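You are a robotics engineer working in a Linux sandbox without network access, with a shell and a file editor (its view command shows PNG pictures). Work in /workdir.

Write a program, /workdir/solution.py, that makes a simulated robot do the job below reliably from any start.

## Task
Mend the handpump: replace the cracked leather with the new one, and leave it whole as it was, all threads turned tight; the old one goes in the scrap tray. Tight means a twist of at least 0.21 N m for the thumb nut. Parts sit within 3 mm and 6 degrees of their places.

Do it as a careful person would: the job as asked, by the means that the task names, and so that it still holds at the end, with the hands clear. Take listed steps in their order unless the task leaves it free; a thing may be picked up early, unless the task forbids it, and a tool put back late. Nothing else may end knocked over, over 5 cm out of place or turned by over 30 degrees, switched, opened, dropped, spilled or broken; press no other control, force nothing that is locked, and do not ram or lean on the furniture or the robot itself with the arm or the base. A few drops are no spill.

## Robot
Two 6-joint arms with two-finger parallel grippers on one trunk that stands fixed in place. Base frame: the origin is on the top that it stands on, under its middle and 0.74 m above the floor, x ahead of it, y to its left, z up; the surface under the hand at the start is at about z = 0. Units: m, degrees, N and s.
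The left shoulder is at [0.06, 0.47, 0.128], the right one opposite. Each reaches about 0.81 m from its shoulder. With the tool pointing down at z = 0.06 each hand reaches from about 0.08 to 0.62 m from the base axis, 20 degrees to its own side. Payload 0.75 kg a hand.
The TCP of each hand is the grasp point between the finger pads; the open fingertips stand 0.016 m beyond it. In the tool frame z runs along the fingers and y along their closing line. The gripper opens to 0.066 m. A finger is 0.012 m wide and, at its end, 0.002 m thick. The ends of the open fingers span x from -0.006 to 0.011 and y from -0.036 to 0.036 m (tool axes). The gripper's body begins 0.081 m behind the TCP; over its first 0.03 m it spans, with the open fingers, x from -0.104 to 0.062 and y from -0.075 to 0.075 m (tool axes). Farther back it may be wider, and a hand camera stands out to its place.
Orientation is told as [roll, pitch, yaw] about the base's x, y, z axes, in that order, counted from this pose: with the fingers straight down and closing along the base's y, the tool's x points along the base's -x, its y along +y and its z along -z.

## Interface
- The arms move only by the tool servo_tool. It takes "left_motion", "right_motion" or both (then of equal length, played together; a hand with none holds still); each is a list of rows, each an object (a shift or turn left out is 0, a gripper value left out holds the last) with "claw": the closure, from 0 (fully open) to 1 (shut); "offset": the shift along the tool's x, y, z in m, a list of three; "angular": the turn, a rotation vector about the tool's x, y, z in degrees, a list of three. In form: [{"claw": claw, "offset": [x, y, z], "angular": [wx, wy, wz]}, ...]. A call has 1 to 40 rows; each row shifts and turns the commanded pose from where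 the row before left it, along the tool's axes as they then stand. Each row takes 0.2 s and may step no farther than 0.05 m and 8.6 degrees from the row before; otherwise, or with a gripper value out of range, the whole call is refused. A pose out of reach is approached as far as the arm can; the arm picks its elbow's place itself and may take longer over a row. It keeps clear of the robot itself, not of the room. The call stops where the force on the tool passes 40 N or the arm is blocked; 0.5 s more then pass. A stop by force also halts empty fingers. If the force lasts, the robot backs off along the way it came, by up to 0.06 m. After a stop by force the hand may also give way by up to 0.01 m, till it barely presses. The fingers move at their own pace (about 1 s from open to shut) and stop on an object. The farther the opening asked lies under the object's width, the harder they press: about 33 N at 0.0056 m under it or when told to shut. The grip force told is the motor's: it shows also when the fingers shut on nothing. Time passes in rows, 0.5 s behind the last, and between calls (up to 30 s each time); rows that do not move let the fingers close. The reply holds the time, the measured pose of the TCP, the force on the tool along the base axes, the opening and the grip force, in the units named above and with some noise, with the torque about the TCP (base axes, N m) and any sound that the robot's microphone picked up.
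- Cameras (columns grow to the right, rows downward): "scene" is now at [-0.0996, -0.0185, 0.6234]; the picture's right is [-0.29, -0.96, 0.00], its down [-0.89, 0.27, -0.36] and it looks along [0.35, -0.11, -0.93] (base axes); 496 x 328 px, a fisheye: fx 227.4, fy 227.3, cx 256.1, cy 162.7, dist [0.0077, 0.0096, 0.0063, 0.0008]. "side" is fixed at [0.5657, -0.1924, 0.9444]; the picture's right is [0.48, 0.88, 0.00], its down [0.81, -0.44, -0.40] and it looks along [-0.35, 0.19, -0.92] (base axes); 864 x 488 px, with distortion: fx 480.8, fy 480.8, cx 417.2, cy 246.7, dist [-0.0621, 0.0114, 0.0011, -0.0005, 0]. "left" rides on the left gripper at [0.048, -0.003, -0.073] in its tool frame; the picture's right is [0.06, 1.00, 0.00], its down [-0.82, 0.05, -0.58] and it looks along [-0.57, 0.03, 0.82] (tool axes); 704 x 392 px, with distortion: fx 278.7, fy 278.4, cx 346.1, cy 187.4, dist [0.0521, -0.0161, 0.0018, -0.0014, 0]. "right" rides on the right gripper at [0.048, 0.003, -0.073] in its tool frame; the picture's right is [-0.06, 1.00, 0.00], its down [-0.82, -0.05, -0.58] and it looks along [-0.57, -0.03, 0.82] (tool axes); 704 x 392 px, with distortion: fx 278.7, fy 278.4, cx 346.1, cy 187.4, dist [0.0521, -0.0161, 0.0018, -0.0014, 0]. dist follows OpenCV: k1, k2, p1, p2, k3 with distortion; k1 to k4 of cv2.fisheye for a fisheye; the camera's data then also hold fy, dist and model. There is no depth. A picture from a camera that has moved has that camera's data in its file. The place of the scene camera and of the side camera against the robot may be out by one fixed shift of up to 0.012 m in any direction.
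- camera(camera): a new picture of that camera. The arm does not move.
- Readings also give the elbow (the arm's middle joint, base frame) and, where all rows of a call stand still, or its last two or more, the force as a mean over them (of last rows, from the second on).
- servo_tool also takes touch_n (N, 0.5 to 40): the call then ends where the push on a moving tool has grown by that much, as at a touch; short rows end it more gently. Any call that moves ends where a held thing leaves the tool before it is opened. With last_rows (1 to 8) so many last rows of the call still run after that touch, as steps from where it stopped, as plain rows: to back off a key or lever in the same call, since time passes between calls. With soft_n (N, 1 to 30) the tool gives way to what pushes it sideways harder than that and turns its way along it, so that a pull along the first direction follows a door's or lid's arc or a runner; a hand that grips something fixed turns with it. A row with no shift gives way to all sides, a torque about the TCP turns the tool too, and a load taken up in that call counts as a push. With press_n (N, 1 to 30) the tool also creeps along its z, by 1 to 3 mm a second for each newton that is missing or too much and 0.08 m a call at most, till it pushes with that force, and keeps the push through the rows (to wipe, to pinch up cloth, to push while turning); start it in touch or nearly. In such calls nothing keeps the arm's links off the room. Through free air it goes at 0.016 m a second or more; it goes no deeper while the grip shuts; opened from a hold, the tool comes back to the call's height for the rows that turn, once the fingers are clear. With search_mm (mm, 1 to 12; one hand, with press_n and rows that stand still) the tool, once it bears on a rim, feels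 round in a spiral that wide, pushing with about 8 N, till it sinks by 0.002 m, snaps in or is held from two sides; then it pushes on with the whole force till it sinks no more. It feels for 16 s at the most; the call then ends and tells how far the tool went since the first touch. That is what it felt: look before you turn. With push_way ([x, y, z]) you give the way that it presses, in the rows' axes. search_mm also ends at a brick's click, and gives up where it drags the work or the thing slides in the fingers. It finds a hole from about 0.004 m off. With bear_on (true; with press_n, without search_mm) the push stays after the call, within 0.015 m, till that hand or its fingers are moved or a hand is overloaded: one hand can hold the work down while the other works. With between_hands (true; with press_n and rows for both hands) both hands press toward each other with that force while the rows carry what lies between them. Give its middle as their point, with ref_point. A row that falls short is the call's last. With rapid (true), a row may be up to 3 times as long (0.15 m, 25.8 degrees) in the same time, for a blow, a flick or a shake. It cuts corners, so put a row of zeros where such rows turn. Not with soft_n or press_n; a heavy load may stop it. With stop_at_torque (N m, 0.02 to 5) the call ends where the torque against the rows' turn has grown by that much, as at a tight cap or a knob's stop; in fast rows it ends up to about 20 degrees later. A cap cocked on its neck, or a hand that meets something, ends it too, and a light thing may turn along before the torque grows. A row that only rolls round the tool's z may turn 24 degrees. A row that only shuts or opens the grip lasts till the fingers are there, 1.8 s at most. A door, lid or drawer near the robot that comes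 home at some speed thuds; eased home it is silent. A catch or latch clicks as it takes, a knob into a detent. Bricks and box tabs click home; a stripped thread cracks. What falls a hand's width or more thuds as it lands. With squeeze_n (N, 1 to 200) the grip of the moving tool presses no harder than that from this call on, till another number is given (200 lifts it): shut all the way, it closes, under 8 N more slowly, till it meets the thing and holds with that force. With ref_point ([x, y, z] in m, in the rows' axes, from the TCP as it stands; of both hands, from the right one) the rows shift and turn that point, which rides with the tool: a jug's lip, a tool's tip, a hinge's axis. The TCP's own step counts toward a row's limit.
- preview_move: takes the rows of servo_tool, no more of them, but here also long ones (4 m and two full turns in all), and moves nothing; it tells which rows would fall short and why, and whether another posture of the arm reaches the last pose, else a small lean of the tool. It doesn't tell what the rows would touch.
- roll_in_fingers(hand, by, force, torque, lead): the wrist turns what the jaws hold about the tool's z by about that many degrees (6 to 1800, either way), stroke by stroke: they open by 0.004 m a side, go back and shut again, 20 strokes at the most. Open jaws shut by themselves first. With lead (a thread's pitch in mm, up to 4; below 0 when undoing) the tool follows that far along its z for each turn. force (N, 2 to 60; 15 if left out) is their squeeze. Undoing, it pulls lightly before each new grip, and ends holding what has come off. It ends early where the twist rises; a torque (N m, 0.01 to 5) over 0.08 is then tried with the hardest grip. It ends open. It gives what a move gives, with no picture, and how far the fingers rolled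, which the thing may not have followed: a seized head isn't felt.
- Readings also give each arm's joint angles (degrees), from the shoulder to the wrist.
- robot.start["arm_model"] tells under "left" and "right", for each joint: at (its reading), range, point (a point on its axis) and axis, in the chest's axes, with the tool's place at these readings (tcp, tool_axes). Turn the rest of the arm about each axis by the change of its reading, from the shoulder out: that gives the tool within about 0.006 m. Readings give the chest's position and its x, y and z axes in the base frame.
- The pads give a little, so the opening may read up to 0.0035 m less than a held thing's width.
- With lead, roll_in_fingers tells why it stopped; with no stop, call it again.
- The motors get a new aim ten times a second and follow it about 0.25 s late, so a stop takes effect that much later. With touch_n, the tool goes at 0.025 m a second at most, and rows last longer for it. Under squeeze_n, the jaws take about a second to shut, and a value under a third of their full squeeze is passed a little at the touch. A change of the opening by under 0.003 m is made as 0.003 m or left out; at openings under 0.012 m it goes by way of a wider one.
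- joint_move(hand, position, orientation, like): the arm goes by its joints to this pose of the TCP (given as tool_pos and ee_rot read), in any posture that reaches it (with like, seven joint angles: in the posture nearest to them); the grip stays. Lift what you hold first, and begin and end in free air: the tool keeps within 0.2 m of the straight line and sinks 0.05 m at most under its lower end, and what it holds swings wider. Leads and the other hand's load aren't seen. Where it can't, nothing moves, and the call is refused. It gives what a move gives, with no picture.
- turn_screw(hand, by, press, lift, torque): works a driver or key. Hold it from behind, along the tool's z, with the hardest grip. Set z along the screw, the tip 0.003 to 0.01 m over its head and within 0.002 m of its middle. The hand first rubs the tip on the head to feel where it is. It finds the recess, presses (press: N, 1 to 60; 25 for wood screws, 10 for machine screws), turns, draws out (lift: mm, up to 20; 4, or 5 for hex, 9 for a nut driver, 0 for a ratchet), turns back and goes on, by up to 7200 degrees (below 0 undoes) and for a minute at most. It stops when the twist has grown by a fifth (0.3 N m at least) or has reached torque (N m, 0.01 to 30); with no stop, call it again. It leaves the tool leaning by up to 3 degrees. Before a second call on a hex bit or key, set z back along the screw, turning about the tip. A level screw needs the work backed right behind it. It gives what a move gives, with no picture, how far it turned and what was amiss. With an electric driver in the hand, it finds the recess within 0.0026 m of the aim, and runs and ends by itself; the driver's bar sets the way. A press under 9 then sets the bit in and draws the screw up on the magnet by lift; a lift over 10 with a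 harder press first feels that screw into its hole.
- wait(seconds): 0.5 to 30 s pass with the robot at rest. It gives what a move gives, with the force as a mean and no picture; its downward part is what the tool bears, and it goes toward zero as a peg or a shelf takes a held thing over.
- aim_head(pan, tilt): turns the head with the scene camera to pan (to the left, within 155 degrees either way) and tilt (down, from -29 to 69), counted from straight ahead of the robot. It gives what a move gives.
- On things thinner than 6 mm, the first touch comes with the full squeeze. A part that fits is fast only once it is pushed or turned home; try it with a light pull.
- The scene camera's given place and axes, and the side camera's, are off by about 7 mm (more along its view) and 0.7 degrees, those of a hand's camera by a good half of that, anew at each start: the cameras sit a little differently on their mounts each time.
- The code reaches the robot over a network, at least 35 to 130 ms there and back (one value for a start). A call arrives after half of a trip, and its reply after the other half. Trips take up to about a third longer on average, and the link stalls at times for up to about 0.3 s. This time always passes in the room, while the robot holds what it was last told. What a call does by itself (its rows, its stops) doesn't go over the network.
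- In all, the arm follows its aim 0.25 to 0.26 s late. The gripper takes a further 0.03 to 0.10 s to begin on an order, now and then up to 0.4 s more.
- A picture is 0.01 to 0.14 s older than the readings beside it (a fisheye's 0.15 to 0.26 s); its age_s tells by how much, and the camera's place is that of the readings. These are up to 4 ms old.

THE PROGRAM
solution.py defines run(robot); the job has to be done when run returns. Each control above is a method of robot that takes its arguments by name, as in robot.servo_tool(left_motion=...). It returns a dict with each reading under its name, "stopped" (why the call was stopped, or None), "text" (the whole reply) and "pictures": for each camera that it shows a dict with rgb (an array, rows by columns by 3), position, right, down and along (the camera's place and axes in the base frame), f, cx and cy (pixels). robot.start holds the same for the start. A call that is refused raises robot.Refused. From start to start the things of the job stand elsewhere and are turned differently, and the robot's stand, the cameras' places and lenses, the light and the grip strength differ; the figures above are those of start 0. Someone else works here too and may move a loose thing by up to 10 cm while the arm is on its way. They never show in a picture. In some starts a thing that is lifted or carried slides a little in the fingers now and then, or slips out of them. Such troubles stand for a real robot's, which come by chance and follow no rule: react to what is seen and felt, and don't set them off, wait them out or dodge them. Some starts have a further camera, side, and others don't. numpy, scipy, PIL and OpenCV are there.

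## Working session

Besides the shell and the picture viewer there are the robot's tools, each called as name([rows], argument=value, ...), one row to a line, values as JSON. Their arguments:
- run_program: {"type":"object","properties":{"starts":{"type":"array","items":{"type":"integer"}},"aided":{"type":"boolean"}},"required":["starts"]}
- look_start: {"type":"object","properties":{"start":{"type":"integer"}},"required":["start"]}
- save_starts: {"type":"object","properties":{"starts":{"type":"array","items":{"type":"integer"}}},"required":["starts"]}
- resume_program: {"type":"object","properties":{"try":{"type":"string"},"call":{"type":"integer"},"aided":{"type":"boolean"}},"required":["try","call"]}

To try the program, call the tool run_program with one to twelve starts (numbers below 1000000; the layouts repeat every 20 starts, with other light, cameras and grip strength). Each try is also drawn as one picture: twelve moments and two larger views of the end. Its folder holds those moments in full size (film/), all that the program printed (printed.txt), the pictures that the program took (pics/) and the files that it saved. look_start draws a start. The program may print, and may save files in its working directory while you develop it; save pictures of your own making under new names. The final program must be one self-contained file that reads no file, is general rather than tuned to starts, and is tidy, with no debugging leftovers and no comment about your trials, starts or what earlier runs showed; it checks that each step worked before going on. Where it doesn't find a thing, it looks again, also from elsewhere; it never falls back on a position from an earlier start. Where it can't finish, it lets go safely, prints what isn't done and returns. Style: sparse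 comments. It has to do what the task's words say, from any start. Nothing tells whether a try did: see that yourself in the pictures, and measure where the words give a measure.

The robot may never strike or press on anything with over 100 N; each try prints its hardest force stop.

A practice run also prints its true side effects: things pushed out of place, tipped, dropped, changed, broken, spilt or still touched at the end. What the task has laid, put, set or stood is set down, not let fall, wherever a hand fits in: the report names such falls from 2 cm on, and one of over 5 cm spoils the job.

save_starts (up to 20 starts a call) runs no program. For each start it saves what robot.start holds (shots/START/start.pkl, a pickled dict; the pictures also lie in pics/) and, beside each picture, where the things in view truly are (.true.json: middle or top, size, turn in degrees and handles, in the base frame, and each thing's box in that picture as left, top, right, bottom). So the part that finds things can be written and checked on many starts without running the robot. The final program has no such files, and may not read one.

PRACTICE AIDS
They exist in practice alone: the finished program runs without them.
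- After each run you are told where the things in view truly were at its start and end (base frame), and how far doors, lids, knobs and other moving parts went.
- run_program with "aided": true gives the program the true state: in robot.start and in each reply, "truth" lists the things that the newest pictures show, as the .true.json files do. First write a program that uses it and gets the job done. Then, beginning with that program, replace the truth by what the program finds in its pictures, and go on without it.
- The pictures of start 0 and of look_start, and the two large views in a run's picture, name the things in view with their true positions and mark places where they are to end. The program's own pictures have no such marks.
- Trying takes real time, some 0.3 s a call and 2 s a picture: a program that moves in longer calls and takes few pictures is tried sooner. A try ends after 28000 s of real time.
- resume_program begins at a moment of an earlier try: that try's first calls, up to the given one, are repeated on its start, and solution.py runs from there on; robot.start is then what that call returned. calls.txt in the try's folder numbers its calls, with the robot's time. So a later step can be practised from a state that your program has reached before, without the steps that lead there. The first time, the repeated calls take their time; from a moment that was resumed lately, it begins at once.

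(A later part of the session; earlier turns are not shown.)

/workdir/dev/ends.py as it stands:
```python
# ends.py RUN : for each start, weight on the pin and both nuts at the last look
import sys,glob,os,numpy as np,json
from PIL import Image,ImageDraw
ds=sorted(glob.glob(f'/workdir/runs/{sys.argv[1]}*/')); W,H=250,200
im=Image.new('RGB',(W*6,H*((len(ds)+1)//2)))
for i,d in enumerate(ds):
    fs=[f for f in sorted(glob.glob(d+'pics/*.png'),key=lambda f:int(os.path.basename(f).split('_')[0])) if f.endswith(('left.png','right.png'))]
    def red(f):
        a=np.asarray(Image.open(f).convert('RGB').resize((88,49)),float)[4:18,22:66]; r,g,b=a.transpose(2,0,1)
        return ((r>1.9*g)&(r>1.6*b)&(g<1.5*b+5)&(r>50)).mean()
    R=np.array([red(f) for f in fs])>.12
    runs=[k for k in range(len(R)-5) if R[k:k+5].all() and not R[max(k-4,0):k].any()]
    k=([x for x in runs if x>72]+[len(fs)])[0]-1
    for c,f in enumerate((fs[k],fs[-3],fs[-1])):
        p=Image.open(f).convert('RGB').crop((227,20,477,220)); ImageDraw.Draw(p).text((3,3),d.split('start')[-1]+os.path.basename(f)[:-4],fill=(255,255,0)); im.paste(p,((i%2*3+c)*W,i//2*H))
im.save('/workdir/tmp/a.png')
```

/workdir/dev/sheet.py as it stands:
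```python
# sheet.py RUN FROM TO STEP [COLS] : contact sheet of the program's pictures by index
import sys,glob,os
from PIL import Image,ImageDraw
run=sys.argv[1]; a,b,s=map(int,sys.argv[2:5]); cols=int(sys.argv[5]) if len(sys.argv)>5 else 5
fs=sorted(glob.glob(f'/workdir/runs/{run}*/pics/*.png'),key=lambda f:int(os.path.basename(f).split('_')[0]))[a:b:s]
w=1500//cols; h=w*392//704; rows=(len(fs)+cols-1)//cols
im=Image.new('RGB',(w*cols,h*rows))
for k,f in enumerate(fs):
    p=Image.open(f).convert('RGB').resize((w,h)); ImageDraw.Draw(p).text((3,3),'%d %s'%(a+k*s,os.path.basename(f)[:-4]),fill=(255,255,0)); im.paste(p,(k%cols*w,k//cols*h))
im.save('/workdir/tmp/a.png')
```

View /workdir/tmp/a.png

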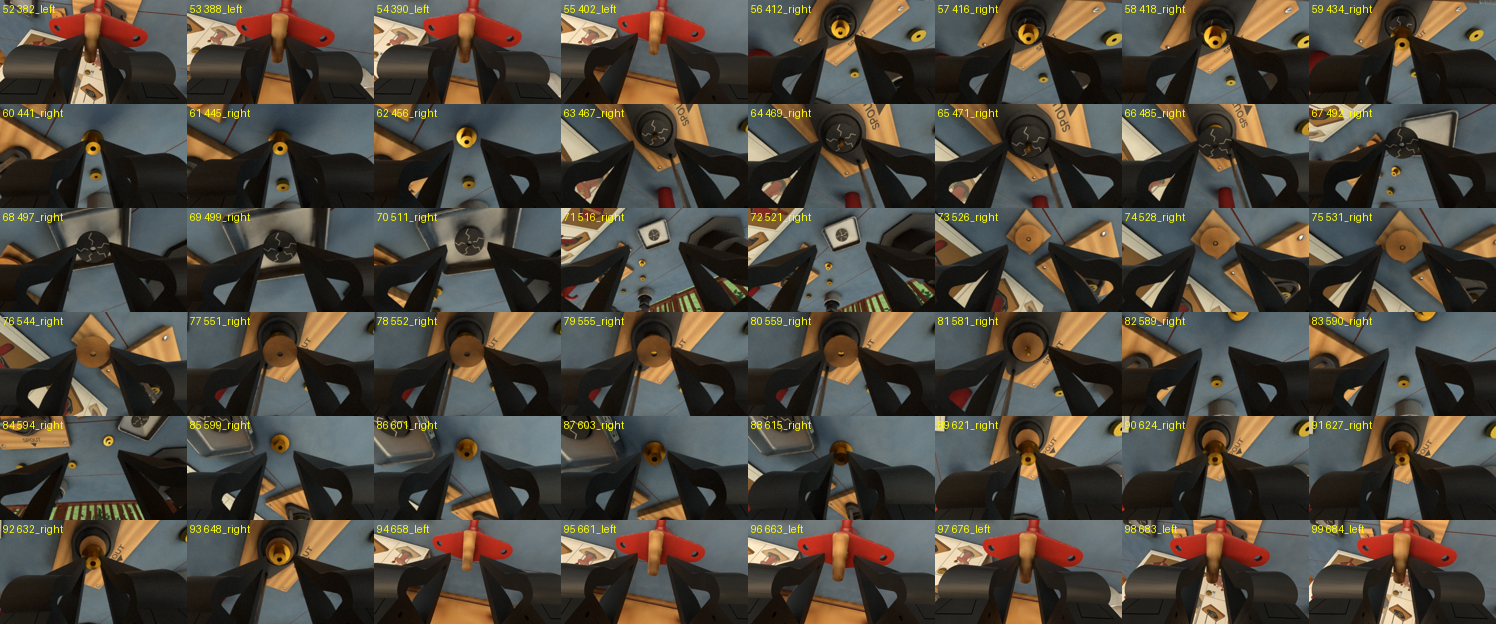

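run_program(starts=[815,820,841,862,883,904,925,946,967,988])

```text
start 815: the program ran to its end; ended at 1738 s after 1080 calls; force stops 0; side effects: none; picture: runs/055_start815/film.png
truly, at the start (base frame, m): new leather middle [0.18, -0.075, 0.023], turned -110.0 degrees; pump barrel middle [0.154, 0.1, 0.09], turned -90.0 degrees; thumb nut middle [0.175, 0.164, 0.15], turned -90.0 degrees; thumb nut middle [0.175, 0.036, 0.15], turned -90.0 degrees; lift pump scrap top [0.172, -0.205, 0.004], turned -172.0 degrees; pump plunger middle [0.175, 0.1, 0.117], slid to -0.0 (shut 0.0, open 0.04); handpump leaflet middle [0.398, -0.128, 0.133], turned -77.0 degrees; peg board middle [0.18, -0.075, 0.012], turned -110.0 degrees; scrap tray middle [0.172, -0.205, 0.013], turned -172.0 degrees
truly, at the end (base frame, m): new leather middle [0.176, 0.1, 0.045], turned 14.0 degrees; pump barrel middle [0.153, 0.101, 0.09], turned -90.0 degrees; thumb nut middle [0.175, 0.164, 0.15], turned -69.0 degrees; thumb nut middle [0.175, 0.036, 0.15], turned -162.0 degrees; cracked leather middle [0.167, -0.206, 0.007], turned -45.0 degrees; lift pump scrap top [0.168, -0.206, 0.004], turned -172.0 degrees; pump plunger middle [0.175, 0.101, 0.117], slid to 0.0 (shut 0.0, open 0.04); scrap tray middle [0.168, -0.206, 0.013], turned -172.0 degrees; handpump leaflet middle [0.398, -0.128, 0.133], turned -77.0 degrees; enamel mug middle [0.469, 0.657, 0.043], turned 110.0 degrees
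truly, parts that move: pump plunger slides from 0 (shut) to 40 (open) mm: -0 at the start, -0 to 1.7 on the way, 0 at the end
The thumb nuts are tight at 0.33 and 0.31 N m.
The pump is mended.

start 820: the program ran to its end; ended at 2044 s after 1321 calls; force stops 0; side effects: none; picture: runs/055_start820/film.png
truly, at the start (base frame, m): new leather middle [0.441, -0.169, 0.023], turned -101.0 degrees; pump barrel middle [0.354, 0.05, 0.09], turned -90.0 degrees; thumb nut middle [0.375, 0.114, 0.15], turned -90.0 degrees; thumb nut middle [0.375, -0.014, 0.15], turned -90.0 degrees; lift pump scrap top [0.31, -0.283, 0.004], turned -85.0 degrees; pump plunger middle [0.375, 0.05, 0.117], slid to -0.0 (shut 0.0, open 0.04); scrap tray middle [0.31, -0.283, 0.013], turned -85.0 degrees; peg board middle [0.441, -0.169, 0.012], turned -101.0 degrees; handpump leaflet middle [0.622, -0.105, 0.133], turned -94.0 degrees
truly, at the end (base frame, m): new leather middle [0.376, 0.05, 0.045], turned 15.0 degrees; pump barrel middle [0.354, 0.049, 0.09], turned -90.0 degrees; thumb nut middle [0.375, 0.114, 0.15], turned 28.0 degrees; thumb nut middle [0.375, -0.014, 0.15], turned 128.0 degrees; cracked leather middle [0.31, -0.278, 0.007], turned -150.0 degrees; lift pump scrap top [0.31, -0.279, 0.004], turned -85.0 degrees; scrap tray middle [0.31, -0.279, 0.013], turned -85.0 degrees; pump plunger middle [0.375, 0.049, 0.117], slid to -0.0 (shut 0.0, open 0.04)
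truly, parts that move: pump plunger slides from 0 (shut) to 40 (open) mm: -0 at the start, -0 to 1.5 on the way, -0 at the end
The thumb nuts are tight at 0.34 and 0.31 N m.
The pump is mended.

start 841: the program ran to its end; ended at 1752 s after 1077 calls; force stops 0; side effects: none; picture: runs/055_start841/film.png
truly, at the start (base frame, m): new leather middle [0.278, -0.088, 0.023], turned -93.0 degrees; pump barrel middle [0.254, 0.1, 0.09], turned -90.0 degrees; thumb nut middle [0.275, 0.164, 0.15], turned -90.0 degrees; thumb nut middle [0.275, 0.036, 0.15], turned -90.0 degrees; lift pump scrap top [0.145, -0.215, 0.004], turned -68.0 degrees; pump plunger middle [0.275, 0.1, 0.117], slid to -0.0 (shut 0.0, open 0.04); peg board middle [0.278, -0.088, 0.012], turned -93.0 degrees; handpump leaflet middle [0.452, -0.259, 0.133], turned -97.0 degrees; scrap tray middle [0.145, -0.215, 0.013], turned -68.0 degrees
truly, at the end (base frame, m): new leather middle [0.275, 0.099, 0.045], turned 75.0 degrees; pump barrel middle [0.254, 0.101, 0.09], turned -90.0 degrees; thumb nut middle [0.275, 0.164, 0.15], turned -92.0 degrees; thumb nut middle [0.275, 0.036, 0.15], turned 143.0 degrees; cracked leather middle [0.142, -0.21, 0.007], turned -135.0 degrees; lift pump scrap top [0.144, -0.208, 0.004], turned -69.0 degrees; handpump leaflet middle [0.452, -0.259, 0.133], turned -97.0 degrees; pump plunger middle [0.275, 0.101, 0.117], slid to -0.0 (shut 0.0, open 0.04); scrap tray middle [0.144, -0.208, 0.013], turned -69.0 degrees
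truly, parts that move: pump plunger slides from 0 (shut) to 40 (open) mm: -0 at the start, -0 to 1.5 on the way, -0 at the end
The thumb nuts are tight at 0.34 and 0.32 N m.
The pump is mended.

start 862: the program ran to its end; ended at 1698 s after 1058 calls; force stops 0; side effects: none; picture: runs/055_start862/film.png
truly, at the start (base frame, m): new leather middle [0.212, -0.077, 0.023], turned -121.0 degrees; pump barrel middle [0.204, 0.1, 0.09], turned -90.0 degrees; thumb nut middle [0.225, 0.164, 0.15], turned -90.0 degrees; thumb nut middle [0.225, 0.036, 0.15], turned -90.0 degrees; lift pump scrap top [0.222, -0.252, 0.004], turned -96.0 degrees; pump plunger middle [0.225, 0.1, 0.117], slid to -0.0 (shut 0.0, open 0.04); handpump leaflet middle [0.44, -0.199, 0.133], turned -104.0 degrees; peg board middle [0.212, -0.077, 0.012], turned -121.0 degrees; scrap tray middle [0.222, -0.252, 0.013], turned -96.0 degrees
truly, at the end (base frame, m): new leather middle [0.225, 0.1, 0.045], turned 15.0 degrees; pump barrel middle [0.203, 0.101, 0.09], turned -90.0 degrees; thumb nut middle [0.225, 0.164, 0.15], turned 37.0 degrees; thumb nut middle [0.225, 0.036, 0.15], turned 21.0 degrees; cracked leather middle [0.22, -0.254, 0.007], turned 30.0 degrees; lift pump scrap top [0.222, -0.252, 0.004], turned -96.0 degrees; scrap tray middle [0.222, -0.252, 0.013], turned -96.0 degrees; pump plunger middle [0.225, 0.101, 0.117], slid to -0.0 (shut 0.0, open 0.04); handpump leaflet middle [0.44, -0.199, 0.133], turned -104.0 degrees
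truly, parts that move: pump plunger slides from 0 (shut) to 40 (open) mm: -0 at the start, -0 to 1.3 on the way, -0 at the end
The thumb nuts are tight at 0.33 and 0.33 N m.
The pump is mended.

start 883: the program ran to its end; ended at 1708 s after 1113 calls; force stops 0; side effects: none; picture: runs/055_start883/film.png
truly, at the start (base frame, m): new leather middle [0.253, -0.145, 0.023], turned -70.0 degrees; pump barrel middle [0.254, 0.1, 0.09], turned -90.0 degrees; thumb nut middle [0.275, 0.164, 0.15], turned -90.0 degrees; thumb nut middle [0.275, 0.036, 0.15], turned -90.0 degrees; lift pump scrap top [0.128, -0.118, 0.004], turned -74.0 degrees; pump plunger middle [0.275, 0.1, 0.117], slid to -0.0 (shut 0.0, open 0.04)
truly, at the end (base frame, m): new leather middle [0.275, 0.099, 0.045], turned 1.0 degrees; pump barrel middle [0.253, 0.1, 0.09], turned -90.0 degrees; thumb nut middle [0.275, 0.164, 0.15], turned -136.0 degrees; thumb nut middle [0.275, 0.036, 0.15], turned -166.0 degrees; cracked leather middle [0.128, -0.118, 0.007], turned 75.0 degrees; lift pump scrap top [0.127, -0.117, 0.004], turned -74.0 degrees; pump plunger middle [0.274, 0.1, 0.117], slid to 0.0 (shut 0.0, open 0.04); peg board middle [0.253, -0.144, 0.012], turned -70.0 degrees
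truly, parts that move: pump plunger slides from 0 (shut) to 40 (open) mm: -0 at the start, -0 to 1.6 on the way, 0 at the end
The thumb nuts are tight at 0.32 and 0.32 N m.
The pump is mended.

start 904: the program ran to its end; ended at 1800 s after 1076 calls; force stops 0; side effects: none; picture: runs/055_start904/film.png
truly, at the start (base frame, m): new leather middle [0.307, -0.149, 0.023], turned -91.0 degrees; pump barrel middle [0.254, 0.05, 0.09], turned -90.0 degrees; thumb nut middle [0.275, 0.114, 0.15], turned -90.0 degrees; thumb nut middle [0.275, -0.014, 0.15], turned -90.0 degrees; lift pump scrap top [0.234, -0.282, 0.004], turned -83.0 degrees; pump plunger middle [0.275, 0.05, 0.117], slid to -0.0 (shut 0.0, open 0.04); peg board middle [0.307, -0.149, 0.012], turned -91.0 degrees; scrap tray middle [0.234, -0.282, 0.013], turned -83.0 degrees; handpump leaflet middle [0.486, -0.3, 0.133], turned -80.0 degrees
truly, at the end (base frame, m): new leather middle [0.276, 0.05, 0.045], turned 135.0 degrees; pump barrel middle [0.254, 0.051, 0.09], turned -90.0 degrees; thumb nut middle [0.275, 0.114, 0.15], turned 10.0 degrees; thumb nut middle [0.275, -0.014, 0.15], turned -6.0 degrees; cracked leather middle [0.235, -0.285, 0.007], turned 31.0 degrees; lift pump scrap top [0.234, -0.287, 0.004], turned -83.0 degrees; scrap tray middle [0.234, -0.287, 0.013], turned -83.0 degrees; handpump leaflet middle [0.486, -0.3, 0.133], turned -80.0 degrees; peg board middle [0.307, -0.149, 0.012], turned -91.0 degrees; pump plunger middle [0.276, 0.051, 0.118], slid to 0.0005 (shut 0.0, open 0.04)
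truly, parts that move: pump plunger slides from 0 (shut) to 40 (open) mm: -0 at the start, -0 to 1.4 on the way, 0.5 at the end
The thumb nuts are tight at 0.32 and 0.33 N m.
The pump is mended.

start 925: the program ran to its end; ended at 1783 s after 1106 calls; force stops 0; side effects: none; picture: runs/055_start925/film.png
truly, at the start (base frame, m): new leather middle [0.229, -0.095, 0.023], turned -107.0 degrees; pump barrel middle [0.204, 0.1, 0.09], turned -90.0 degrees; thumb nut middle [0.225, 0.164, 0.15], turned -90.0 degrees; thumb nut middle [0.225, 0.036, 0.15], turned -90.0 degrees; lift pump scrap top [0.115, -0.245, 0.004], turned -96.0 degrees; pump plunger middle [0.225, 0.1, 0.117], slid to -0.0 (shut 0.0, open 0.04); handpump leaflet middle [0.455, -0.056, 0.133], turned -108.0 degrees; peg board middle [0.229, -0.095, 0.012], turned -107.0 degrees; scrap tray middle [0.115, -0.245, 0.013], turned -96.0 degrees
truly, at the end (base frame, m): new leather middle [0.226, 0.101, 0.045], turned -75.0 degrees; pump barrel middle [0.204, 0.101, 0.09], turned -90.0 degrees; thumb nut middle [0.225, 0.164, 0.15], turned -110.0 degrees; thumb nut middle [0.225, 0.036, 0.15], turned 156.0 degrees; cracked leather middle [0.114, -0.249, 0.007], turned 30.0 degrees; lift pump scrap top [0.115, -0.25, 0.004], turned -96.0 degrees; pump plunger middle [0.226, 0.101, 0.117], slid to -0.0 (shut 0.0, open 0.04); scrap tray middle [0.115, -0.25, 0.013], turned -96.0 degrees
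truly, parts that move: pump plunger slides from 0 (shut) to 40 (open) mm: -0 at the start, -0 to 1.5 on the way, -0 at the end
Trying again: the right thumb nut is not seen where it should be
The thumb nuts are tight at 0.32 and 0.33 N m.
The pump is mended.

start 946: the program ran to its end; ended at 2152 s after 1386 calls; force stops 0; side effects: none; picture: runs/055_start946/film.png
truly, at the start (base frame, m): new leather middle [0.419, -0.126, 0.023], turned -76.0 degrees; pump barrel middle [0.354, 0.05, 0.09], turned -90.0 degrees; thumb nut middle [0.375, 0.114, 0.15], turned -90.0 degrees; thumb nut middle [0.375, -0.014, 0.15], turned -90.0 degrees; lift pump scrap top [0.317, -0.278, 0.004], turned -102.0 degrees; pump plunger middle [0.375, 0.05, 0.117], slid to -0.0 (shut 0.0, open 0.04); peg board middle [0.419, -0.126, 0.012], turned -76.0 degrees; scrap tray middle [0.317, -0.278, 0.013], turned -102.0 degrees; handpump leaflet middle [0.637, -0.142, 0.133], turned -82.0 degrees
truly, at the end (base frame, m): new leather middle [0.376, 0.051, 0.045], turned -90.0 degrees; pump barrel middle [0.354, 0.05, 0.09], turned -90.0 degrees; thumb nut middle [0.375, 0.114, 0.15], turned -149.0 degrees; thumb nut middle [0.375, -0.014, 0.15], turned -156.0 degrees; cracked leather middle [0.318, -0.281, 0.007], turned 15.0 degrees; lift pump scrap top [0.316, -0.282, 0.004], turned -102.0 degrees; scrap tray middle [0.316, -0.282, 0.013], turned -102.0 degrees; pump plunger middle [0.376, 0.05, 0.117], slid to -0.0 (shut 0.0, open 0.04)
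truly, parts that move: pump plunger slides from 0 (shut) to 40 (open) mm: -0 at the start, -0 to 1.5 on the way, -0 at the end
Trying again: the left thumb nut slipped out of the fingers
Trying again: the fingers lost the left thumb nut
The thumb nuts are tight at 0.36 and 0.32 N m.
The pump is mended.

start 967: the program ran to its end; ended at 1787 s after 1123 calls; force stops 0; side effects: none; picture: runs/055_start967/film.png
truly, at the start (base frame, m): new leather middle [0.197, -0.085, 0.023], turned -51.0 degrees; pump barrel middle [0.254, 0.1, 0.09], turned -90.0 degrees; thumb nut middle [0.275, 0.164, 0.15], turned -90.0 degrees; thumb nut middle [0.275, 0.036, 0.15], turned -90.0 degrees; lift pump scrap top [0.26, -0.241, 0.004], turned -69.0 degrees; pump plunger middle [0.275, 0.1, 0.117], slid to -0.0 (shut 0.0, open 0.04); peg board middle [0.197, -0.085, 0.012], turned -51.0 degrees; scrap tray middle [0.26, -0.241, 0.013], turned -69.0 degrees; handpump leaflet middle [0.515, -0.185, 0.133], turned -105.0 degrees
truly, at the end (base frame, m): new leather middle [0.275, 0.099, 0.045], turned -30.0 degrees; pump barrel middle [0.253, 0.101, 0.09], turned -90.0 degrees; thumb nut middle [0.275, 0.164, 0.15], turned -14.0 degrees; thumb nut middle [0.275, 0.036, 0.15], turned -83.0 degrees; cracked leather middle [0.251, -0.241, 0.007], turned 104.0 degrees; lift pump scrap top [0.259, -0.237, 0.004], turned -69.0 degrees; scrap tray middle [0.259, -0.237, 0.013], turned -69.0 degrees; pump plunger middle [0.275, 0.101, 0.117], slid to -0.0 (shut 0.0, open 0.04); handpump leaflet middle [0.515, -0.185, 0.133], turned -105.0 degrees
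truly, parts that move: pump plunger slides from 0 (shut) to 40 (open) mm: -0 at the start, -0 to 1.3 on the way, -0 at the end
Trying again: the weight is not seen where it should be
The thumb nuts are tight at 0.32 and 0.31 N m.
The pump is mended.

start 988: the program ran to its end; ended at 1770 s after 1114 calls; force stops 0; side effects: none; picture: runs/055_start988/film.png
truly, at the start (base frame, m): new leather middle [0.285, -0.072, 0.023], turned -115.0 degrees; pump barrel middle [0.254, 0.1, 0.09], turned -90.0 degrees; thumb nut middle [0.275, 0.164, 0.15], turned -90.0 degrees; thumb nut middle [0.275, 0.036, 0.15], turned -90.0 degrees; lift pump scrap top [0.302, -0.259, 0.004], turned -87.0 degrees; pump plunger middle [0.275, 0.1, 0.117], slid to -0.0 (shut 0.0, open 0.04); peg board middle [0.285, -0.072, 0.012], turned -115.0 degrees; handpump leaflet middle [0.501, -0.259, 0.133], turned -86.0 degrees; scrap tray middle [0.302, -0.259, 0.013], turned -87.0 degrees
truly, at the end (base frame, m): new leather middle [0.275, 0.099, 0.045], turned -165.0 degrees; pump barrel middle [0.253, 0.1, 0.09], turned -90.0 degrees; thumb nut middle [0.275, 0.164, 0.15], turned 146.0 degrees; thumb nut middle [0.275, 0.036, 0.15], turned -107.0 degrees; cracked leather middle [0.302, -0.264, 0.007], turned -150.0 degrees; lift pump scrap top [0.302, -0.264, 0.004], turned -87.0 degrees; scrap tray middle [0.302, -0.264, 0.013], turned -87.0 degrees; pump plunger middle [0.274, 0.1, 0.117], slid to 0.0002 (shut 0.0, open 0.04); handpump leaflet middle [0.501, -0.259, 0.133], turned -86.0 degrees
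truly, parts that move: pump plunger slides from 0 (shut) to 40 (open) mm: -0 at the start, -0 to 1.5 on the way, 0.2 at the end
The thumb nuts are tight at 0.38 and 0.33 N m.
The pump is mended.
```

```bash
cd /workdir; md5sum solution.py; cp solution.py tmp/final_c.py; python3 dev/ends.py 055 && echo ok
```

```text
e6d65e991b4c2546bffdde406d77bfcd  solution.py
ok
```

View /workdir/tmp/a.png

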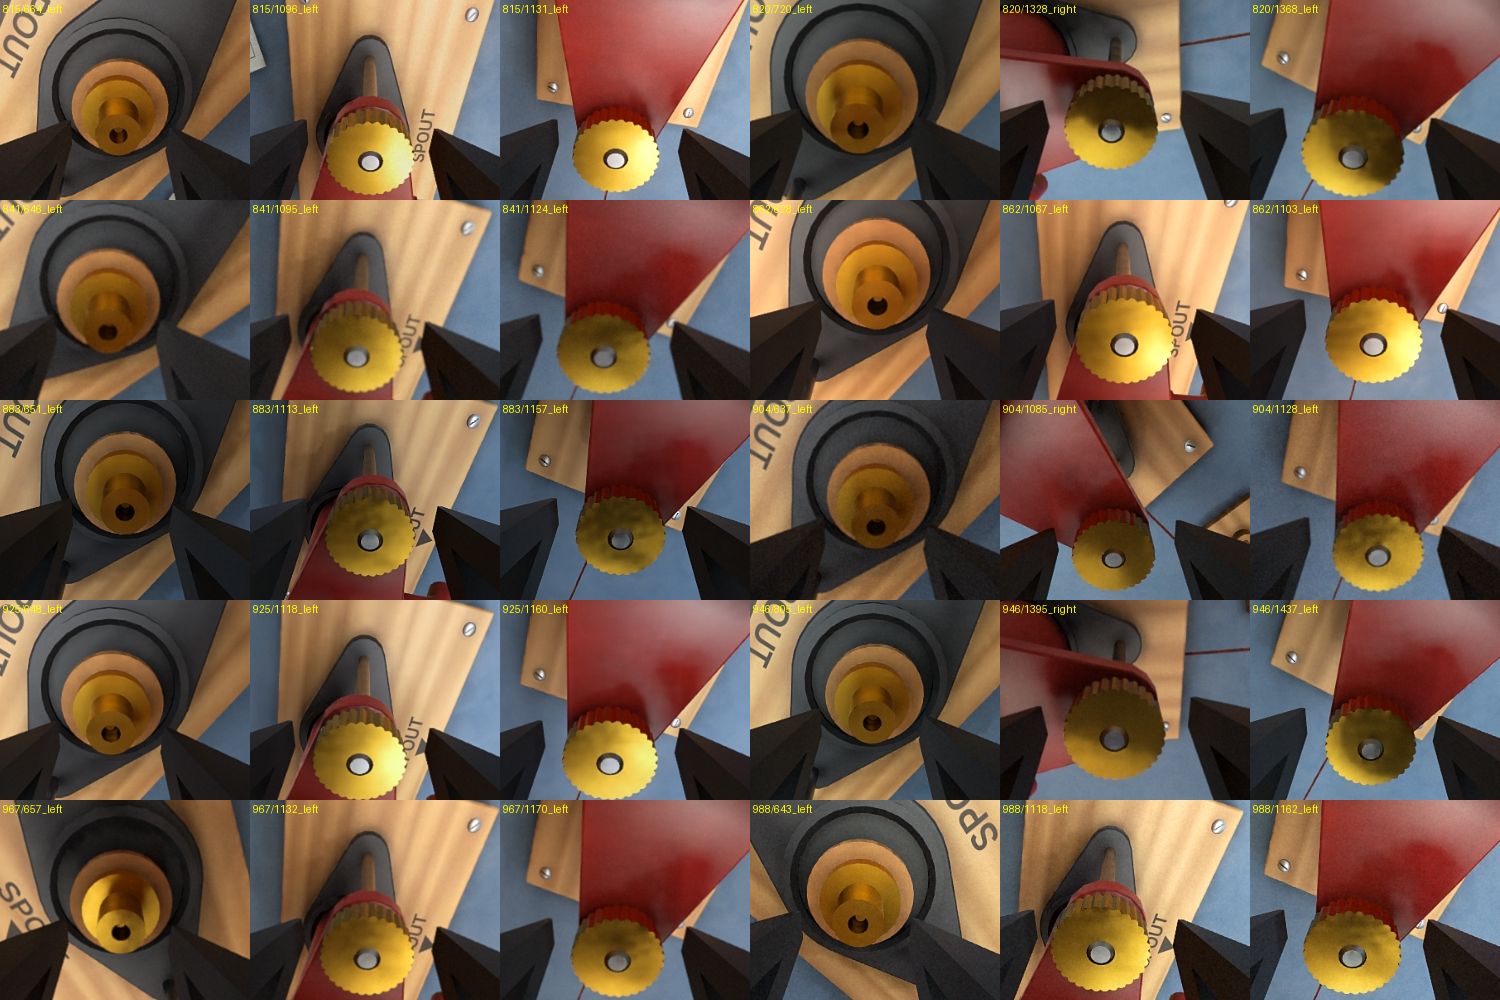

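run_program(starts=[1009,1030,1051,1072,1093,1114,1136,1157,1178,1199])

```text
start 1009: the program ran to its end; ended at 1895 s after 1111 calls; force stops 0; side effects: none; picture: runs/056_start1009/film.png
truly, at the start (base frame, m): new leather middle [0.246, -0.068, 0.023], turned -68.0 degrees; pump barrel middle [0.154, 0.1, 0.09], turned -90.0 degrees; thumb nut middle [0.175, 0.164, 0.15], turned -90.0 degrees; thumb nut middle [0.175, 0.036, 0.15], turned -90.0 degrees; lift pump scrap top [0.214, -0.238, 0.004], turned -125.0 degrees; pump plunger middle [0.175, 0.1, 0.117], slid to -0.0 (shut 0.0, open 0.04); handpump leaflet middle [0.408, -0.058, 0.133], turned -92.0 degrees; peg board middle [0.246, -0.068, 0.012], turned -68.0 degrees; scrap tray middle [0.214, -0.238, 0.013], turned -125.0 degrees
truly, at the end (base frame, m): new leather middle [0.175, 0.1, 0.045], turned -45.0 degrees; pump barrel middle [0.153, 0.101, 0.09], turned -90.0 degrees; thumb nut middle [0.175, 0.164, 0.15], turned 7.0 degrees; thumb nut middle [0.175, 0.036, 0.15], turned 35.0 degrees; cracked leather middle [0.214, -0.24, 0.007], turned 1.0 degrees; lift pump scrap top [0.214, -0.237, 0.004], turned -125.0 degrees; scrap tray middle [0.214, -0.237, 0.013], turned -125.0 degrees; pump plunger middle [0.175, 0.101, 0.117], slid to -0.0 (shut 0.0, open 0.04); enamel mug middle [0.469, 0.657, 0.043], turned 110.0 degrees
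truly, parts that move: pump plunger slides from 0 (shut) to 40 (open) mm: -0 at the start, -0 to 1.7 on the way, -0 at the end
Trying again: the right thumb nut slipped out of the fingers
The thumb nuts are tight at 0.31 and 0.31 N m.
The pump is mended.

start 1030: the program ran to its end; ended at 1953 s after 1222 calls; force stops 0; side effects: none; picture: runs/056_start1030/film.png
truly, at the start (base frame, m): new leather middle [0.308, -0.123, 0.023], turned -61.0 degrees; pump barrel middle [0.304, 0.05, 0.09], turned -90.0 degrees; thumb nut middle [0.325, 0.114, 0.15], turned -90.0 degrees; thumb nut middle [0.325, -0.014, 0.15], turned -90.0 degrees; lift pump scrap top [0.368, -0.272, 0.004], turned -102.0 degrees; pump plunger middle [0.325, 0.05, 0.117], slid to -0.0 (shut 0.0, open 0.04); peg board middle [0.308, -0.123, 0.012], turned -61.0 degrees; scrap tray middle [0.368, -0.272, 0.013], turned -102.0 degrees; handpump leaflet middle [0.575, -0.299, 0.133], turned -96.0 degrees
truly, at the end (base frame, m): new leather middle [0.325, 0.051, 0.045], turned -44.0 degrees; pump barrel middle [0.304, 0.049, 0.09], turned -90.0 degrees; thumb nut middle [0.325, 0.114, 0.15], turned 154.0 degrees; thumb nut middle [0.325, -0.014, 0.15], turned -43.0 degrees; cracked leather middle [0.369, -0.277, 0.007], turned -164.0 degrees; lift pump scrap top [0.367, -0.277, 0.004], turned -102.0 degrees; scrap tray middle [0.367, -0.277, 0.013], turned -102.0 degrees; pump plunger middle [0.326, 0.049, 0.117], slid to -0.0 (shut 0.0, open 0.04); handpump leaflet middle [0.575, -0.299, 0.133], turned -96.0 degrees; peg board middle [0.308, -0.123, 0.012], turned -61.0 degrees
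truly, parts that move: pump plunger slides from 0 (shut) to 40 (open) mm: -0 at the start, -0 to 1.3 on the way, -0 at the end
Trying again: the right hand cannot bring the new leather there
Trying again: the right hand cannot bring the new leather there
The thumb nuts are tight at 0.32 and 0.31 N m.
The pump is mended.

start 1051: the program ran to its end; ended at 1833 s after 1077 calls; force stops 0; side effects: none; picture: runs/056_start1051/film.png
truly, at the start (base frame, m): new leather middle [0.222, -0.113, 0.023], turned -100.0 degrees; pump barrel middle [0.204, 0.1, 0.09], turned -90.0 degrees; thumb nut middle [0.225, 0.164, 0.15], turned -90.0 degrees; thumb nut middle [0.225, 0.036, 0.15], turned -90.0 degrees; lift pump scrap top [0.138, -0.223, 0.004], turned -89.0 degrees; pump plunger middle [0.225, 0.1, 0.117], slid to -0.0 (shut 0.0, open 0.04); handpump leaflet middle [0.437, -0.222, 0.133], turned -73.0 degrees; peg board middle [0.222, -0.113, 0.012], turned -100.0 degrees; scrap tray middle [0.138, -0.223, 0.013], turned -89.0 degrees
truly, at the end (base frame, m): new leather middle [0.225, 0.101, 0.045], turned 14.0 degrees; pump barrel middle [0.204, 0.1, 0.09], turned -90.0 degrees; thumb nut middle [0.225, 0.164, 0.15], turned 168.0 degrees; thumb nut middle [0.225, 0.036, 0.15], turned -121.0 degrees; cracked leather middle [0.137, -0.227, 0.007], turned -149.0 degrees; lift pump scrap top [0.138, -0.227, 0.004], turned -89.0 degrees; handpump leaflet middle [0.437, -0.222, 0.133], turned -73.0 degrees; pump plunger middle [0.225, 0.1, 0.117], slid to -0.0 (shut 0.0, open 0.04); scrap tray middle [0.138, -0.227, 0.013], turned -89.0 degrees; peg board middle [0.222, -0.113, 0.012], turned -100.0 degrees
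truly, parts that move: pump plunger slides from 0 (shut) to 40 (open) mm: -0 at the start, -0 to 1.5 on the way, -0 at the end
The thumb nuts are tight at 0.34 and 0.32 N m.
The pump is mended.

start 1072: the program ran to its end; ended at 1941 s after 1168 calls; force stops 0; side effects: none; picture: runs/056_start1072/film.png
truly, at the start (base frame, m): new leather middle [0.303, -0.173, 0.023], turned -83.0 degrees; pump barrel middle [0.254, 0.0, 0.09], turned -90.0 degrees; thumb nut middle [0.275, 0.064, 0.15], turned -90.0 degrees; thumb nut middle [0.275, -0.064, 0.15], turned -90.0 degrees; lift pump scrap top [0.261, -0.32, 0.004], turned -113.0 degrees; pump plunger middle [0.275, 0.0, 0.117], slid to -0.0 (shut 0.0, open 0.04); handpump leaflet middle [0.507, -0.144, 0.133], turned -98.0 degrees; peg board middle [0.303, -0.173, 0.012], turned -83.0 degrees; scrap tray middle [0.261, -0.32, 0.013], turned -113.0 degrees; enamel mug middle [0.569, 0.557, 0.043], turned 110.0 degrees
truly, at the end (base frame, m): new leather middle [0.276, 0.0, 0.045], turned -76.0 degrees; pump barrel middle [0.253, -0.001, 0.09], turned -90.0 degrees; thumb nut middle [0.275, 0.064, 0.15], turned 112.0 degrees; thumb nut middle [0.275, -0.064, 0.15], turned -132.0 degrees; cracked leather middle [0.261, -0.326, 0.007], turned 179.0 degrees; lift pump scrap top [0.259, -0.324, 0.004], turned -113.0 degrees; scrap tray middle [0.259, -0.324, 0.013], turned -113.0 degrees; peg board middle [0.303, -0.173, 0.012], turned -83.0 degrees; handpump leaflet middle [0.507, -0.144, 0.133], turned -98.0 degrees
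truly, parts that move: pump plunger slides from 0 (shut) to 40 (open) mm: -0 at the start, -0 to 1.4 on the way, -0 at the end
Trying again: the right hand met something at the right thumb nut
The thumb nuts are tight at 0.33 and 0.31 N m.
The pump is mended.

start 1093: the program ran to its end; ended at 2196 s after 1297 calls; force stops 0; side effects: none; picture: runs/056_start1093/film.png
truly, at the start (base frame, m): new leather middle [0.3, -0.222, 0.023], turned -108.0 degrees; pump barrel middle [0.304, 0.0, 0.09], turned -90.0 degrees; thumb nut middle [0.325, 0.064, 0.15], turned -90.0 degrees; thumb nut middle [0.325, -0.064, 0.15], turned -90.0 degrees; lift pump scrap top [0.327, -0.378, 0.004], turned -111.0 degrees; pump plunger middle [0.325, 0.0, 0.117], slid to -0.0 (shut 0.0, open 0.04); peg board middle [0.3, -0.222, 0.012], turned -108.0 degrees; handpump leaflet middle [0.526, -0.296, 0.133], turned -91.0 degrees; scrap tray middle [0.327, -0.378, 0.013], turned -111.0 degrees
truly, at the end (base frame, m): new leather middle [0.325, 0.0, 0.045], turned -46.0 degrees; pump barrel middle [0.303, -0.001, 0.09], turned -90.0 degrees; thumb nut middle [0.325, 0.064, 0.15], turned -140.0 degrees; thumb nut middle [0.325, -0.064, 0.15], turned -54.0 degrees; cracked leather middle [0.329, -0.381, 0.007], turned -166.0 degrees; lift pump scrap top [0.326, -0.382, 0.004], turned -111.0 degrees; scrap tray middle [0.326, -0.382, 0.013], turned -111.0 degrees; peg board middle [0.3, -0.222, 0.012], turned -108.0 degrees; handpump leaflet middle [0.526, -0.296, 0.133], turned -91.0 degrees
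truly, parts that move: pump plunger slides from 0 (shut) to 40 (open) mm: -0 at the start, -0 to 1.1 on the way, -0 at the end
Trying again: the barrel is not seen where it should be
The thumb nuts are tight at 0.31 and 0.32 N m.
The pump is mended.

start 1114: the program ran to its end; ended at 1682 s after 1044 calls; force stops 0; side effects: none; picture: runs/056_start1114/film.png
truly, at the start (base frame, m): new leather middle [0.19, -0.099, 0.023], turned -60.0 degrees; pump barrel middle [0.204, 0.1, 0.09], turned -90.0 degrees; thumb nut middle [0.225, 0.164, 0.15], turned -90.0 degrees; thumb nut middle [0.225, 0.036, 0.15], turned -90.0 degrees; lift pump scrap top [0.248, -0.233, 0.004], turned -75.0 degrees; pump plunger middle [0.225, 0.1, 0.117], slid to -0.0 (shut 0.0, open 0.04); handpump leaflet middle [0.46, -0.075, 0.133], turned -97.0 degrees; scrap tray middle [0.248, -0.233, 0.013], turned -75.0 degrees; peg board middle [0.19, -0.099, 0.012], turned -60.0 degrees
truly, at the end (base frame, m): new leather middle [0.225, 0.099, 0.045], turned -30.0 degrees; pump barrel middle [0.204, 0.099, 0.09], turned -90.0 degrees; thumb nut middle [0.225, 0.164, 0.15], turned -87.0 degrees; thumb nut middle [0.225, 0.036, 0.15], turned -141.0 degrees; cracked leather middle [0.245, -0.228, 0.007], turned -134.0 degrees; lift pump scrap top [0.247, -0.228, 0.004], turned -75.0 degrees; scrap tray middle [0.247, -0.228, 0.013], turned -75.0 degrees; pump plunger middle [0.226, 0.099, 0.117], slid to -0.0 (shut 0.0, open 0.04)
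truly, parts that move: pump plunger slides from 0 (shut) to 40 (open) mm: -0 at the start, -0 to 1.6 on the way, -0 at the end
The thumb nuts are tight at 0.31 and 0.32 N m.
The pump is mended.

start 1136: the program ran to its end; ended at 1729 s after 1092 calls; force stops 0; side effects: none; picture: runs/056_start1136/film.png
truly, at the start (base frame, m): new leather middle [0.196, -0.078, 0.023], turned -79.0 degrees; pump barrel middle [0.254, 0.1, 0.09], turned -90.0 degrees; thumb nut middle [0.275, 0.164, 0.15], turned -90.0 degrees; thumb nut middle [0.275, 0.036, 0.15], turned -90.0 degrees; lift pump scrap top [0.236, -0.267, 0.004], turned -97.0 degrees; pump plunger middle [0.275, 0.1, 0.117], slid to -0.0 (shut 0.0, open 0.04); peg board middle [0.196, -0.078, 0.012], turned -79.0 degrees; scrap tray middle [0.236, -0.267, 0.013], turned -97.0 degrees; handpump leaflet middle [0.527, -0.217, 0.133], turned -79.0 degrees
truly, at the end (base frame, m): new leather middle [0.276, 0.1, 0.045], turned -45.0 degrees; pump barrel middle [0.254, 0.101, 0.09], turned -90.0 degrees; thumb nut middle [0.275, 0.164, 0.15], turned -15.0 degrees; thumb nut middle [0.275, 0.036, 0.15], turned -87.0 degrees; cracked leather middle [0.237, -0.27, 0.007], turned 30.0 degrees; lift pump scrap top [0.236, -0.271, 0.004], turned -97.0 degrees; scrap tray middle [0.236, -0.271, 0.013], turned -97.0 degrees; pump plunger middle [0.275, 0.101, 0.117], slid to 0.0002 (shut 0.0, open 0.04); handpump leaflet middle [0.527, -0.217, 0.133], turned -79.0 degrees
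truly, parts that move: pump plunger slides from 0 (shut) to 40 (open) mm: -0 at the start, -0 to 1 on the way, 0.2 at the end
The thumb nuts are tight at 0.34 and 0.33 N m.
The pump is mended.

start 1157: the program ran to its end; ended at 1744 s after 1046 calls; force stops 0; side effects: none; picture: runs/056_start1157/film.png
truly, at the start (base frame, m): new leather middle [0.21, -0.092, 0.023], turned -67.0 degrees; pump barrel middle [0.254, 0.1, 0.09], turned -90.0 degrees; thumb nut middle [0.275, 0.164, 0.15], turned -90.0 degrees; thumb nut middle [0.275, 0.036, 0.15], turned -90.0 degrees; lift pump scrap top [0.27, -0.22, 0.004], turned -103.0 degrees; pump plunger middle [0.275, 0.1, 0.117], slid to -0.0 (shut 0.0, open 0.04); peg board middle [0.21, -0.092, 0.012], turned -67.0 degrees; scrap tray middle [0.27, -0.22, 0.013], turned -103.0 degrees; handpump leaflet middle [0.458, -0.272, 0.133], turned -85.0 degrees
truly, at the end (base frame, m): new leather middle [0.275, 0.099, 0.045], turned -60.0 degrees; pump barrel middle [0.254, 0.099, 0.09], turned -90.0 degrees; thumb nut middle [0.275, 0.164, 0.15], turned 37.0 degrees; thumb nut middle [0.275, 0.036, 0.15], turned 161.0 degrees; cracked leather middle [0.27, -0.217, 0.007], turned -156.0 degrees; lift pump scrap top [0.271, -0.216, 0.004], turned -104.0 degrees; handpump leaflet middle [0.458, -0.272, 0.133], turned -85.0 degrees; pump plunger middle [0.275, 0.099, 0.117], slid to -0.0 (shut 0.0, open 0.04); scrap tray middle [0.271, -0.216, 0.013], turned -104.0 degrees
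truly, parts that move: pump plunger slides from 0 (shut) to 40 (open) mm: -0 at the start, -0 to 1.7 on the way, -0 at the end
The thumb nuts are tight at 0.33 and 0.34 N m.
The pump is mended.

start 1178: the program ran to its end; ended at 1948 s after 1155 calls; force stops 0; side effects: none; picture: runs/056_start1178/film.png
truly, at the start (base frame, m): new leather middle [0.182, -0.148, 0.023], turned -84.0 degrees; pump barrel middle [0.204, 0.05, 0.09], turned -90.0 degrees; thumb nut middle [0.225, 0.114, 0.15], turned -90.0 degrees; thumb nut middle [0.225, -0.014, 0.15], turned -90.0 degrees; lift pump scrap top [0.256, -0.323, 0.004], turned -94.0 degrees; pump plunger middle [0.225, 0.05, 0.117], slid to -0.0 (shut 0.0, open 0.04); handpump leaflet middle [0.436, -0.113, 0.133], turned -95.0 degrees; peg board middle [0.182, -0.148, 0.012], turned -84.0 degrees; scrap tray middle [0.256, -0.323, 0.013], turned -94.0 degrees
truly, at the end (base frame, m): new leather middle [0.224, 0.05, 0.045], turned 40.0 degrees; pump barrel middle [0.203, 0.051, 0.09], turned -90.0 degrees; thumb nut middle [0.225, 0.114, 0.15], turned 122.0 degrees; thumb nut middle [0.225, -0.014, 0.15], turned -167.0 degrees; cracked leather middle [0.255, -0.325, 0.007], turned -149.0 degrees; lift pump scrap top [0.256, -0.327, 0.004], turned -94.0 degrees; scrap tray middle [0.256, -0.327, 0.013], turned -94.0 degrees; peg board middle [0.181, -0.149, 0.012], turned -84.0 degrees; pump plunger middle [0.225, 0.051, 0.117], slid to -0.0 (shut 0.0, open 0.04); handpump leaflet middle [0.436, -0.113, 0.133], turned -95.0 degrees; enamel mug middle [0.519, 0.607, 0.043], turned 110.0 degrees
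truly, parts that move: pump plunger slides from 0 (shut) to 40 (open) mm: -0 at the start, -0 to 0.9 on the way, -0 at the end
The thumb nuts are tight at 0.34 and 0.32 N m.
The pump is mended.

start 1199: the program ran to its end; ended at 1846 s after 1090 calls; force stops 0; side effects: none; picture: runs/056_start1199/film.png
truly, at the start (base frame, m): new leather middle [0.219, -0.192, 0.023], turned -84.0 degrees; pump barrel middle [0.254, 0.0, 0.09], turned -90.0 degrees; thumb nut middle [0.275, 0.064, 0.15], turned -90.0 degrees; thumb nut middle [0.275, -0.064, 0.15], turned -90.0 degrees; lift pump scrap top [0.351, -0.188, 0.004], turned -154.0 degrees; pump plunger middle [0.275, 0.0, 0.117], slid to -0.0 (shut 0.0, open 0.04); scrap tray middle [0.351, -0.188, 0.013], turned -154.0 degrees; peg board middle [0.219, -0.192, 0.012], turned -84.0 degrees; handpump leaflet middle [0.55, -0.206, 0.133], turned -86.0 degrees
truly, at the end (base frame, m): new leather middle [0.275, 0.001, 0.045], turned 120.0 degrees; pump barrel middle [0.255, 0.0, 0.09], turned -90.0 degrees; thumb nut middle [0.275, 0.064, 0.15], turned 151.0 degrees; thumb nut middle [0.275, -0.064, 0.15], turned -66.0 degrees; cracked leather middle [0.344, -0.187, 0.007], turned 150.0 degrees; lift pump scrap top [0.346, -0.191, 0.004], turned -154.0 degrees; peg board middle [0.219, -0.192, 0.012], turned -84.0 degrees; scrap tray middle [0.346, -0.191, 0.013], turned -154.0 degrees; handpump leaflet middle [0.55, -0.206, 0.133], turned -86.0 degrees
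truly, parts that move: pump plunger slides from 0 (shut) to 40 (open) mm: -0 at the start, -0 to 0.8 on the way, -0 at the end
The thumb nuts are tight at 0.33 and 0.31 N m.
The pump is mended.
```

```bash
cd /workdir; md5sum solution.py tmp/final_c.py runs/056_start1199/solution.py; python3 dev/ends.py 056 && echo ok; grep -nE "truth|pickle|dev only|TODO|[^._a-z]open\(" solution.py; grep -n "print(" solution.py; awk 'length>130' solution.py | wc -l; grep -hE "^(import|from) " solution.py | tr '\n' ';'
```

```text
e6d65e991b4c2546bffdde406d77bfcd  solution.py
e6d65e991b4c2546bffdde406d77bfcd  tmp/final_c.py
e6d65e991b4c2546bffdde406d77bfcd  runs/056_start1199/solution.py
ok
1016:    def open(self, width, squeeze=200):
1939:                print('The thumb nuts are tight at', ' and '.join(f'{twist:.2f}' for twist in twists.values()), 'N m.')
1968:                print('Trying again:', trouble)
2008:        print('The pump is mended.')
2010:        print(f'Stopped: {trouble}. Not done:', '; '.join(step[0] for step in steps) or 'take the hands away')
0
import collections;import contextlib;import copy;import itertools;import cv2;import numpy as np;from scipy.sparse.csgraph import dijkstra;from scipy.spatial import cKDTree;from scipy.spatial.transform import Rotation;
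```

View /workdir/tmp/a.png

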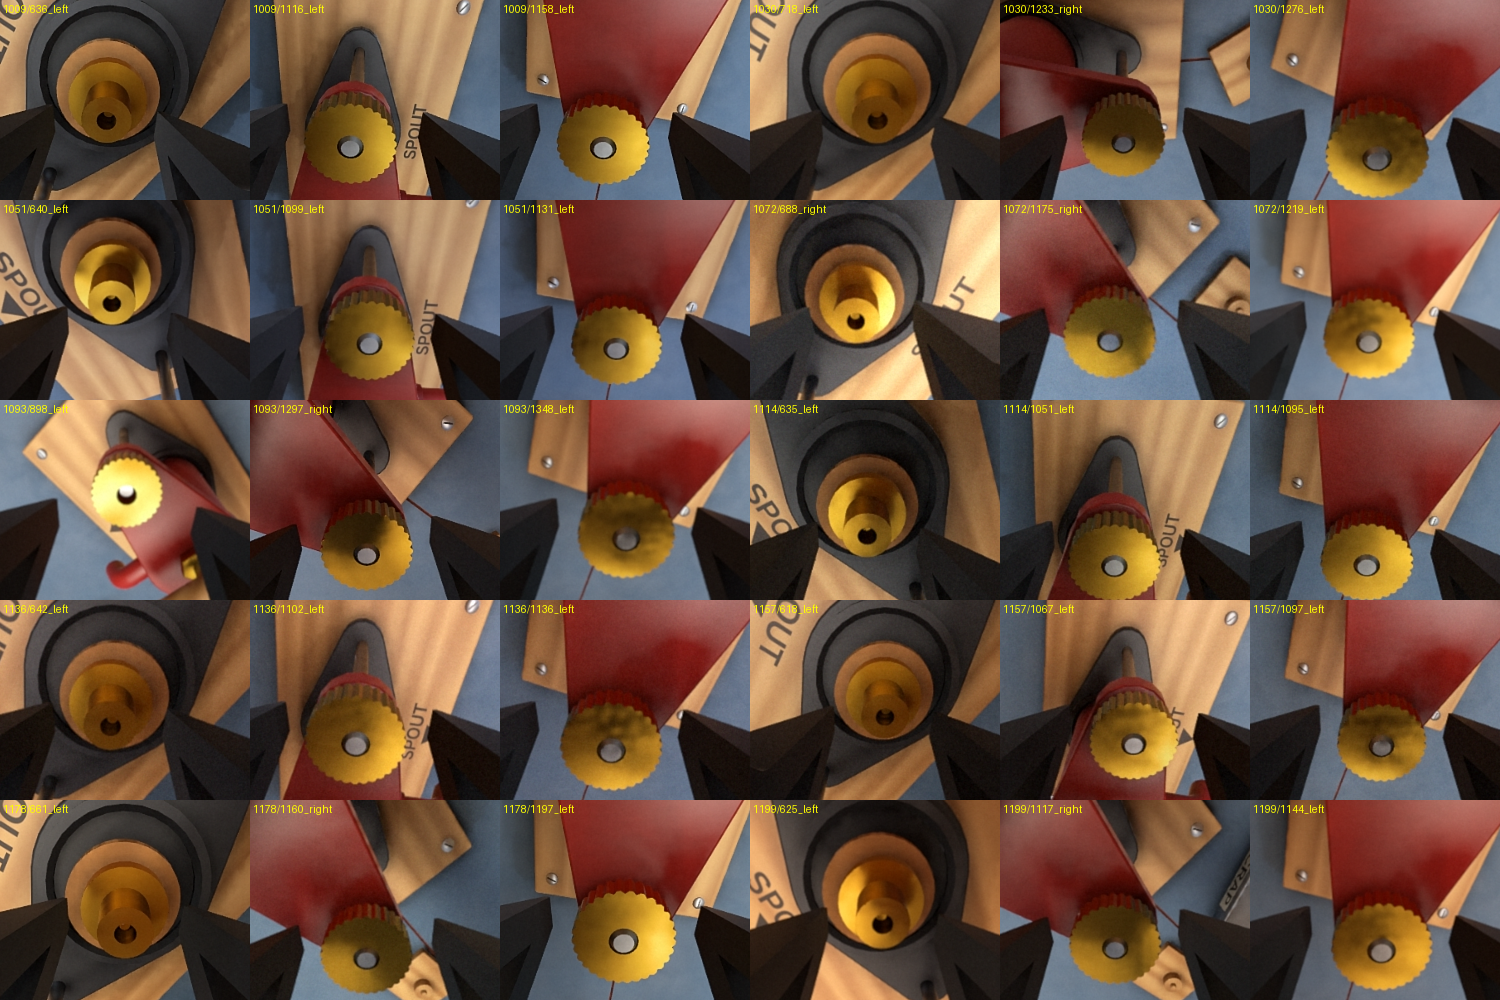

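```bash
cd /workdir; python3 dev/sheet.py 056_start1093 84 108 1 6
```

```text
(no output)
```

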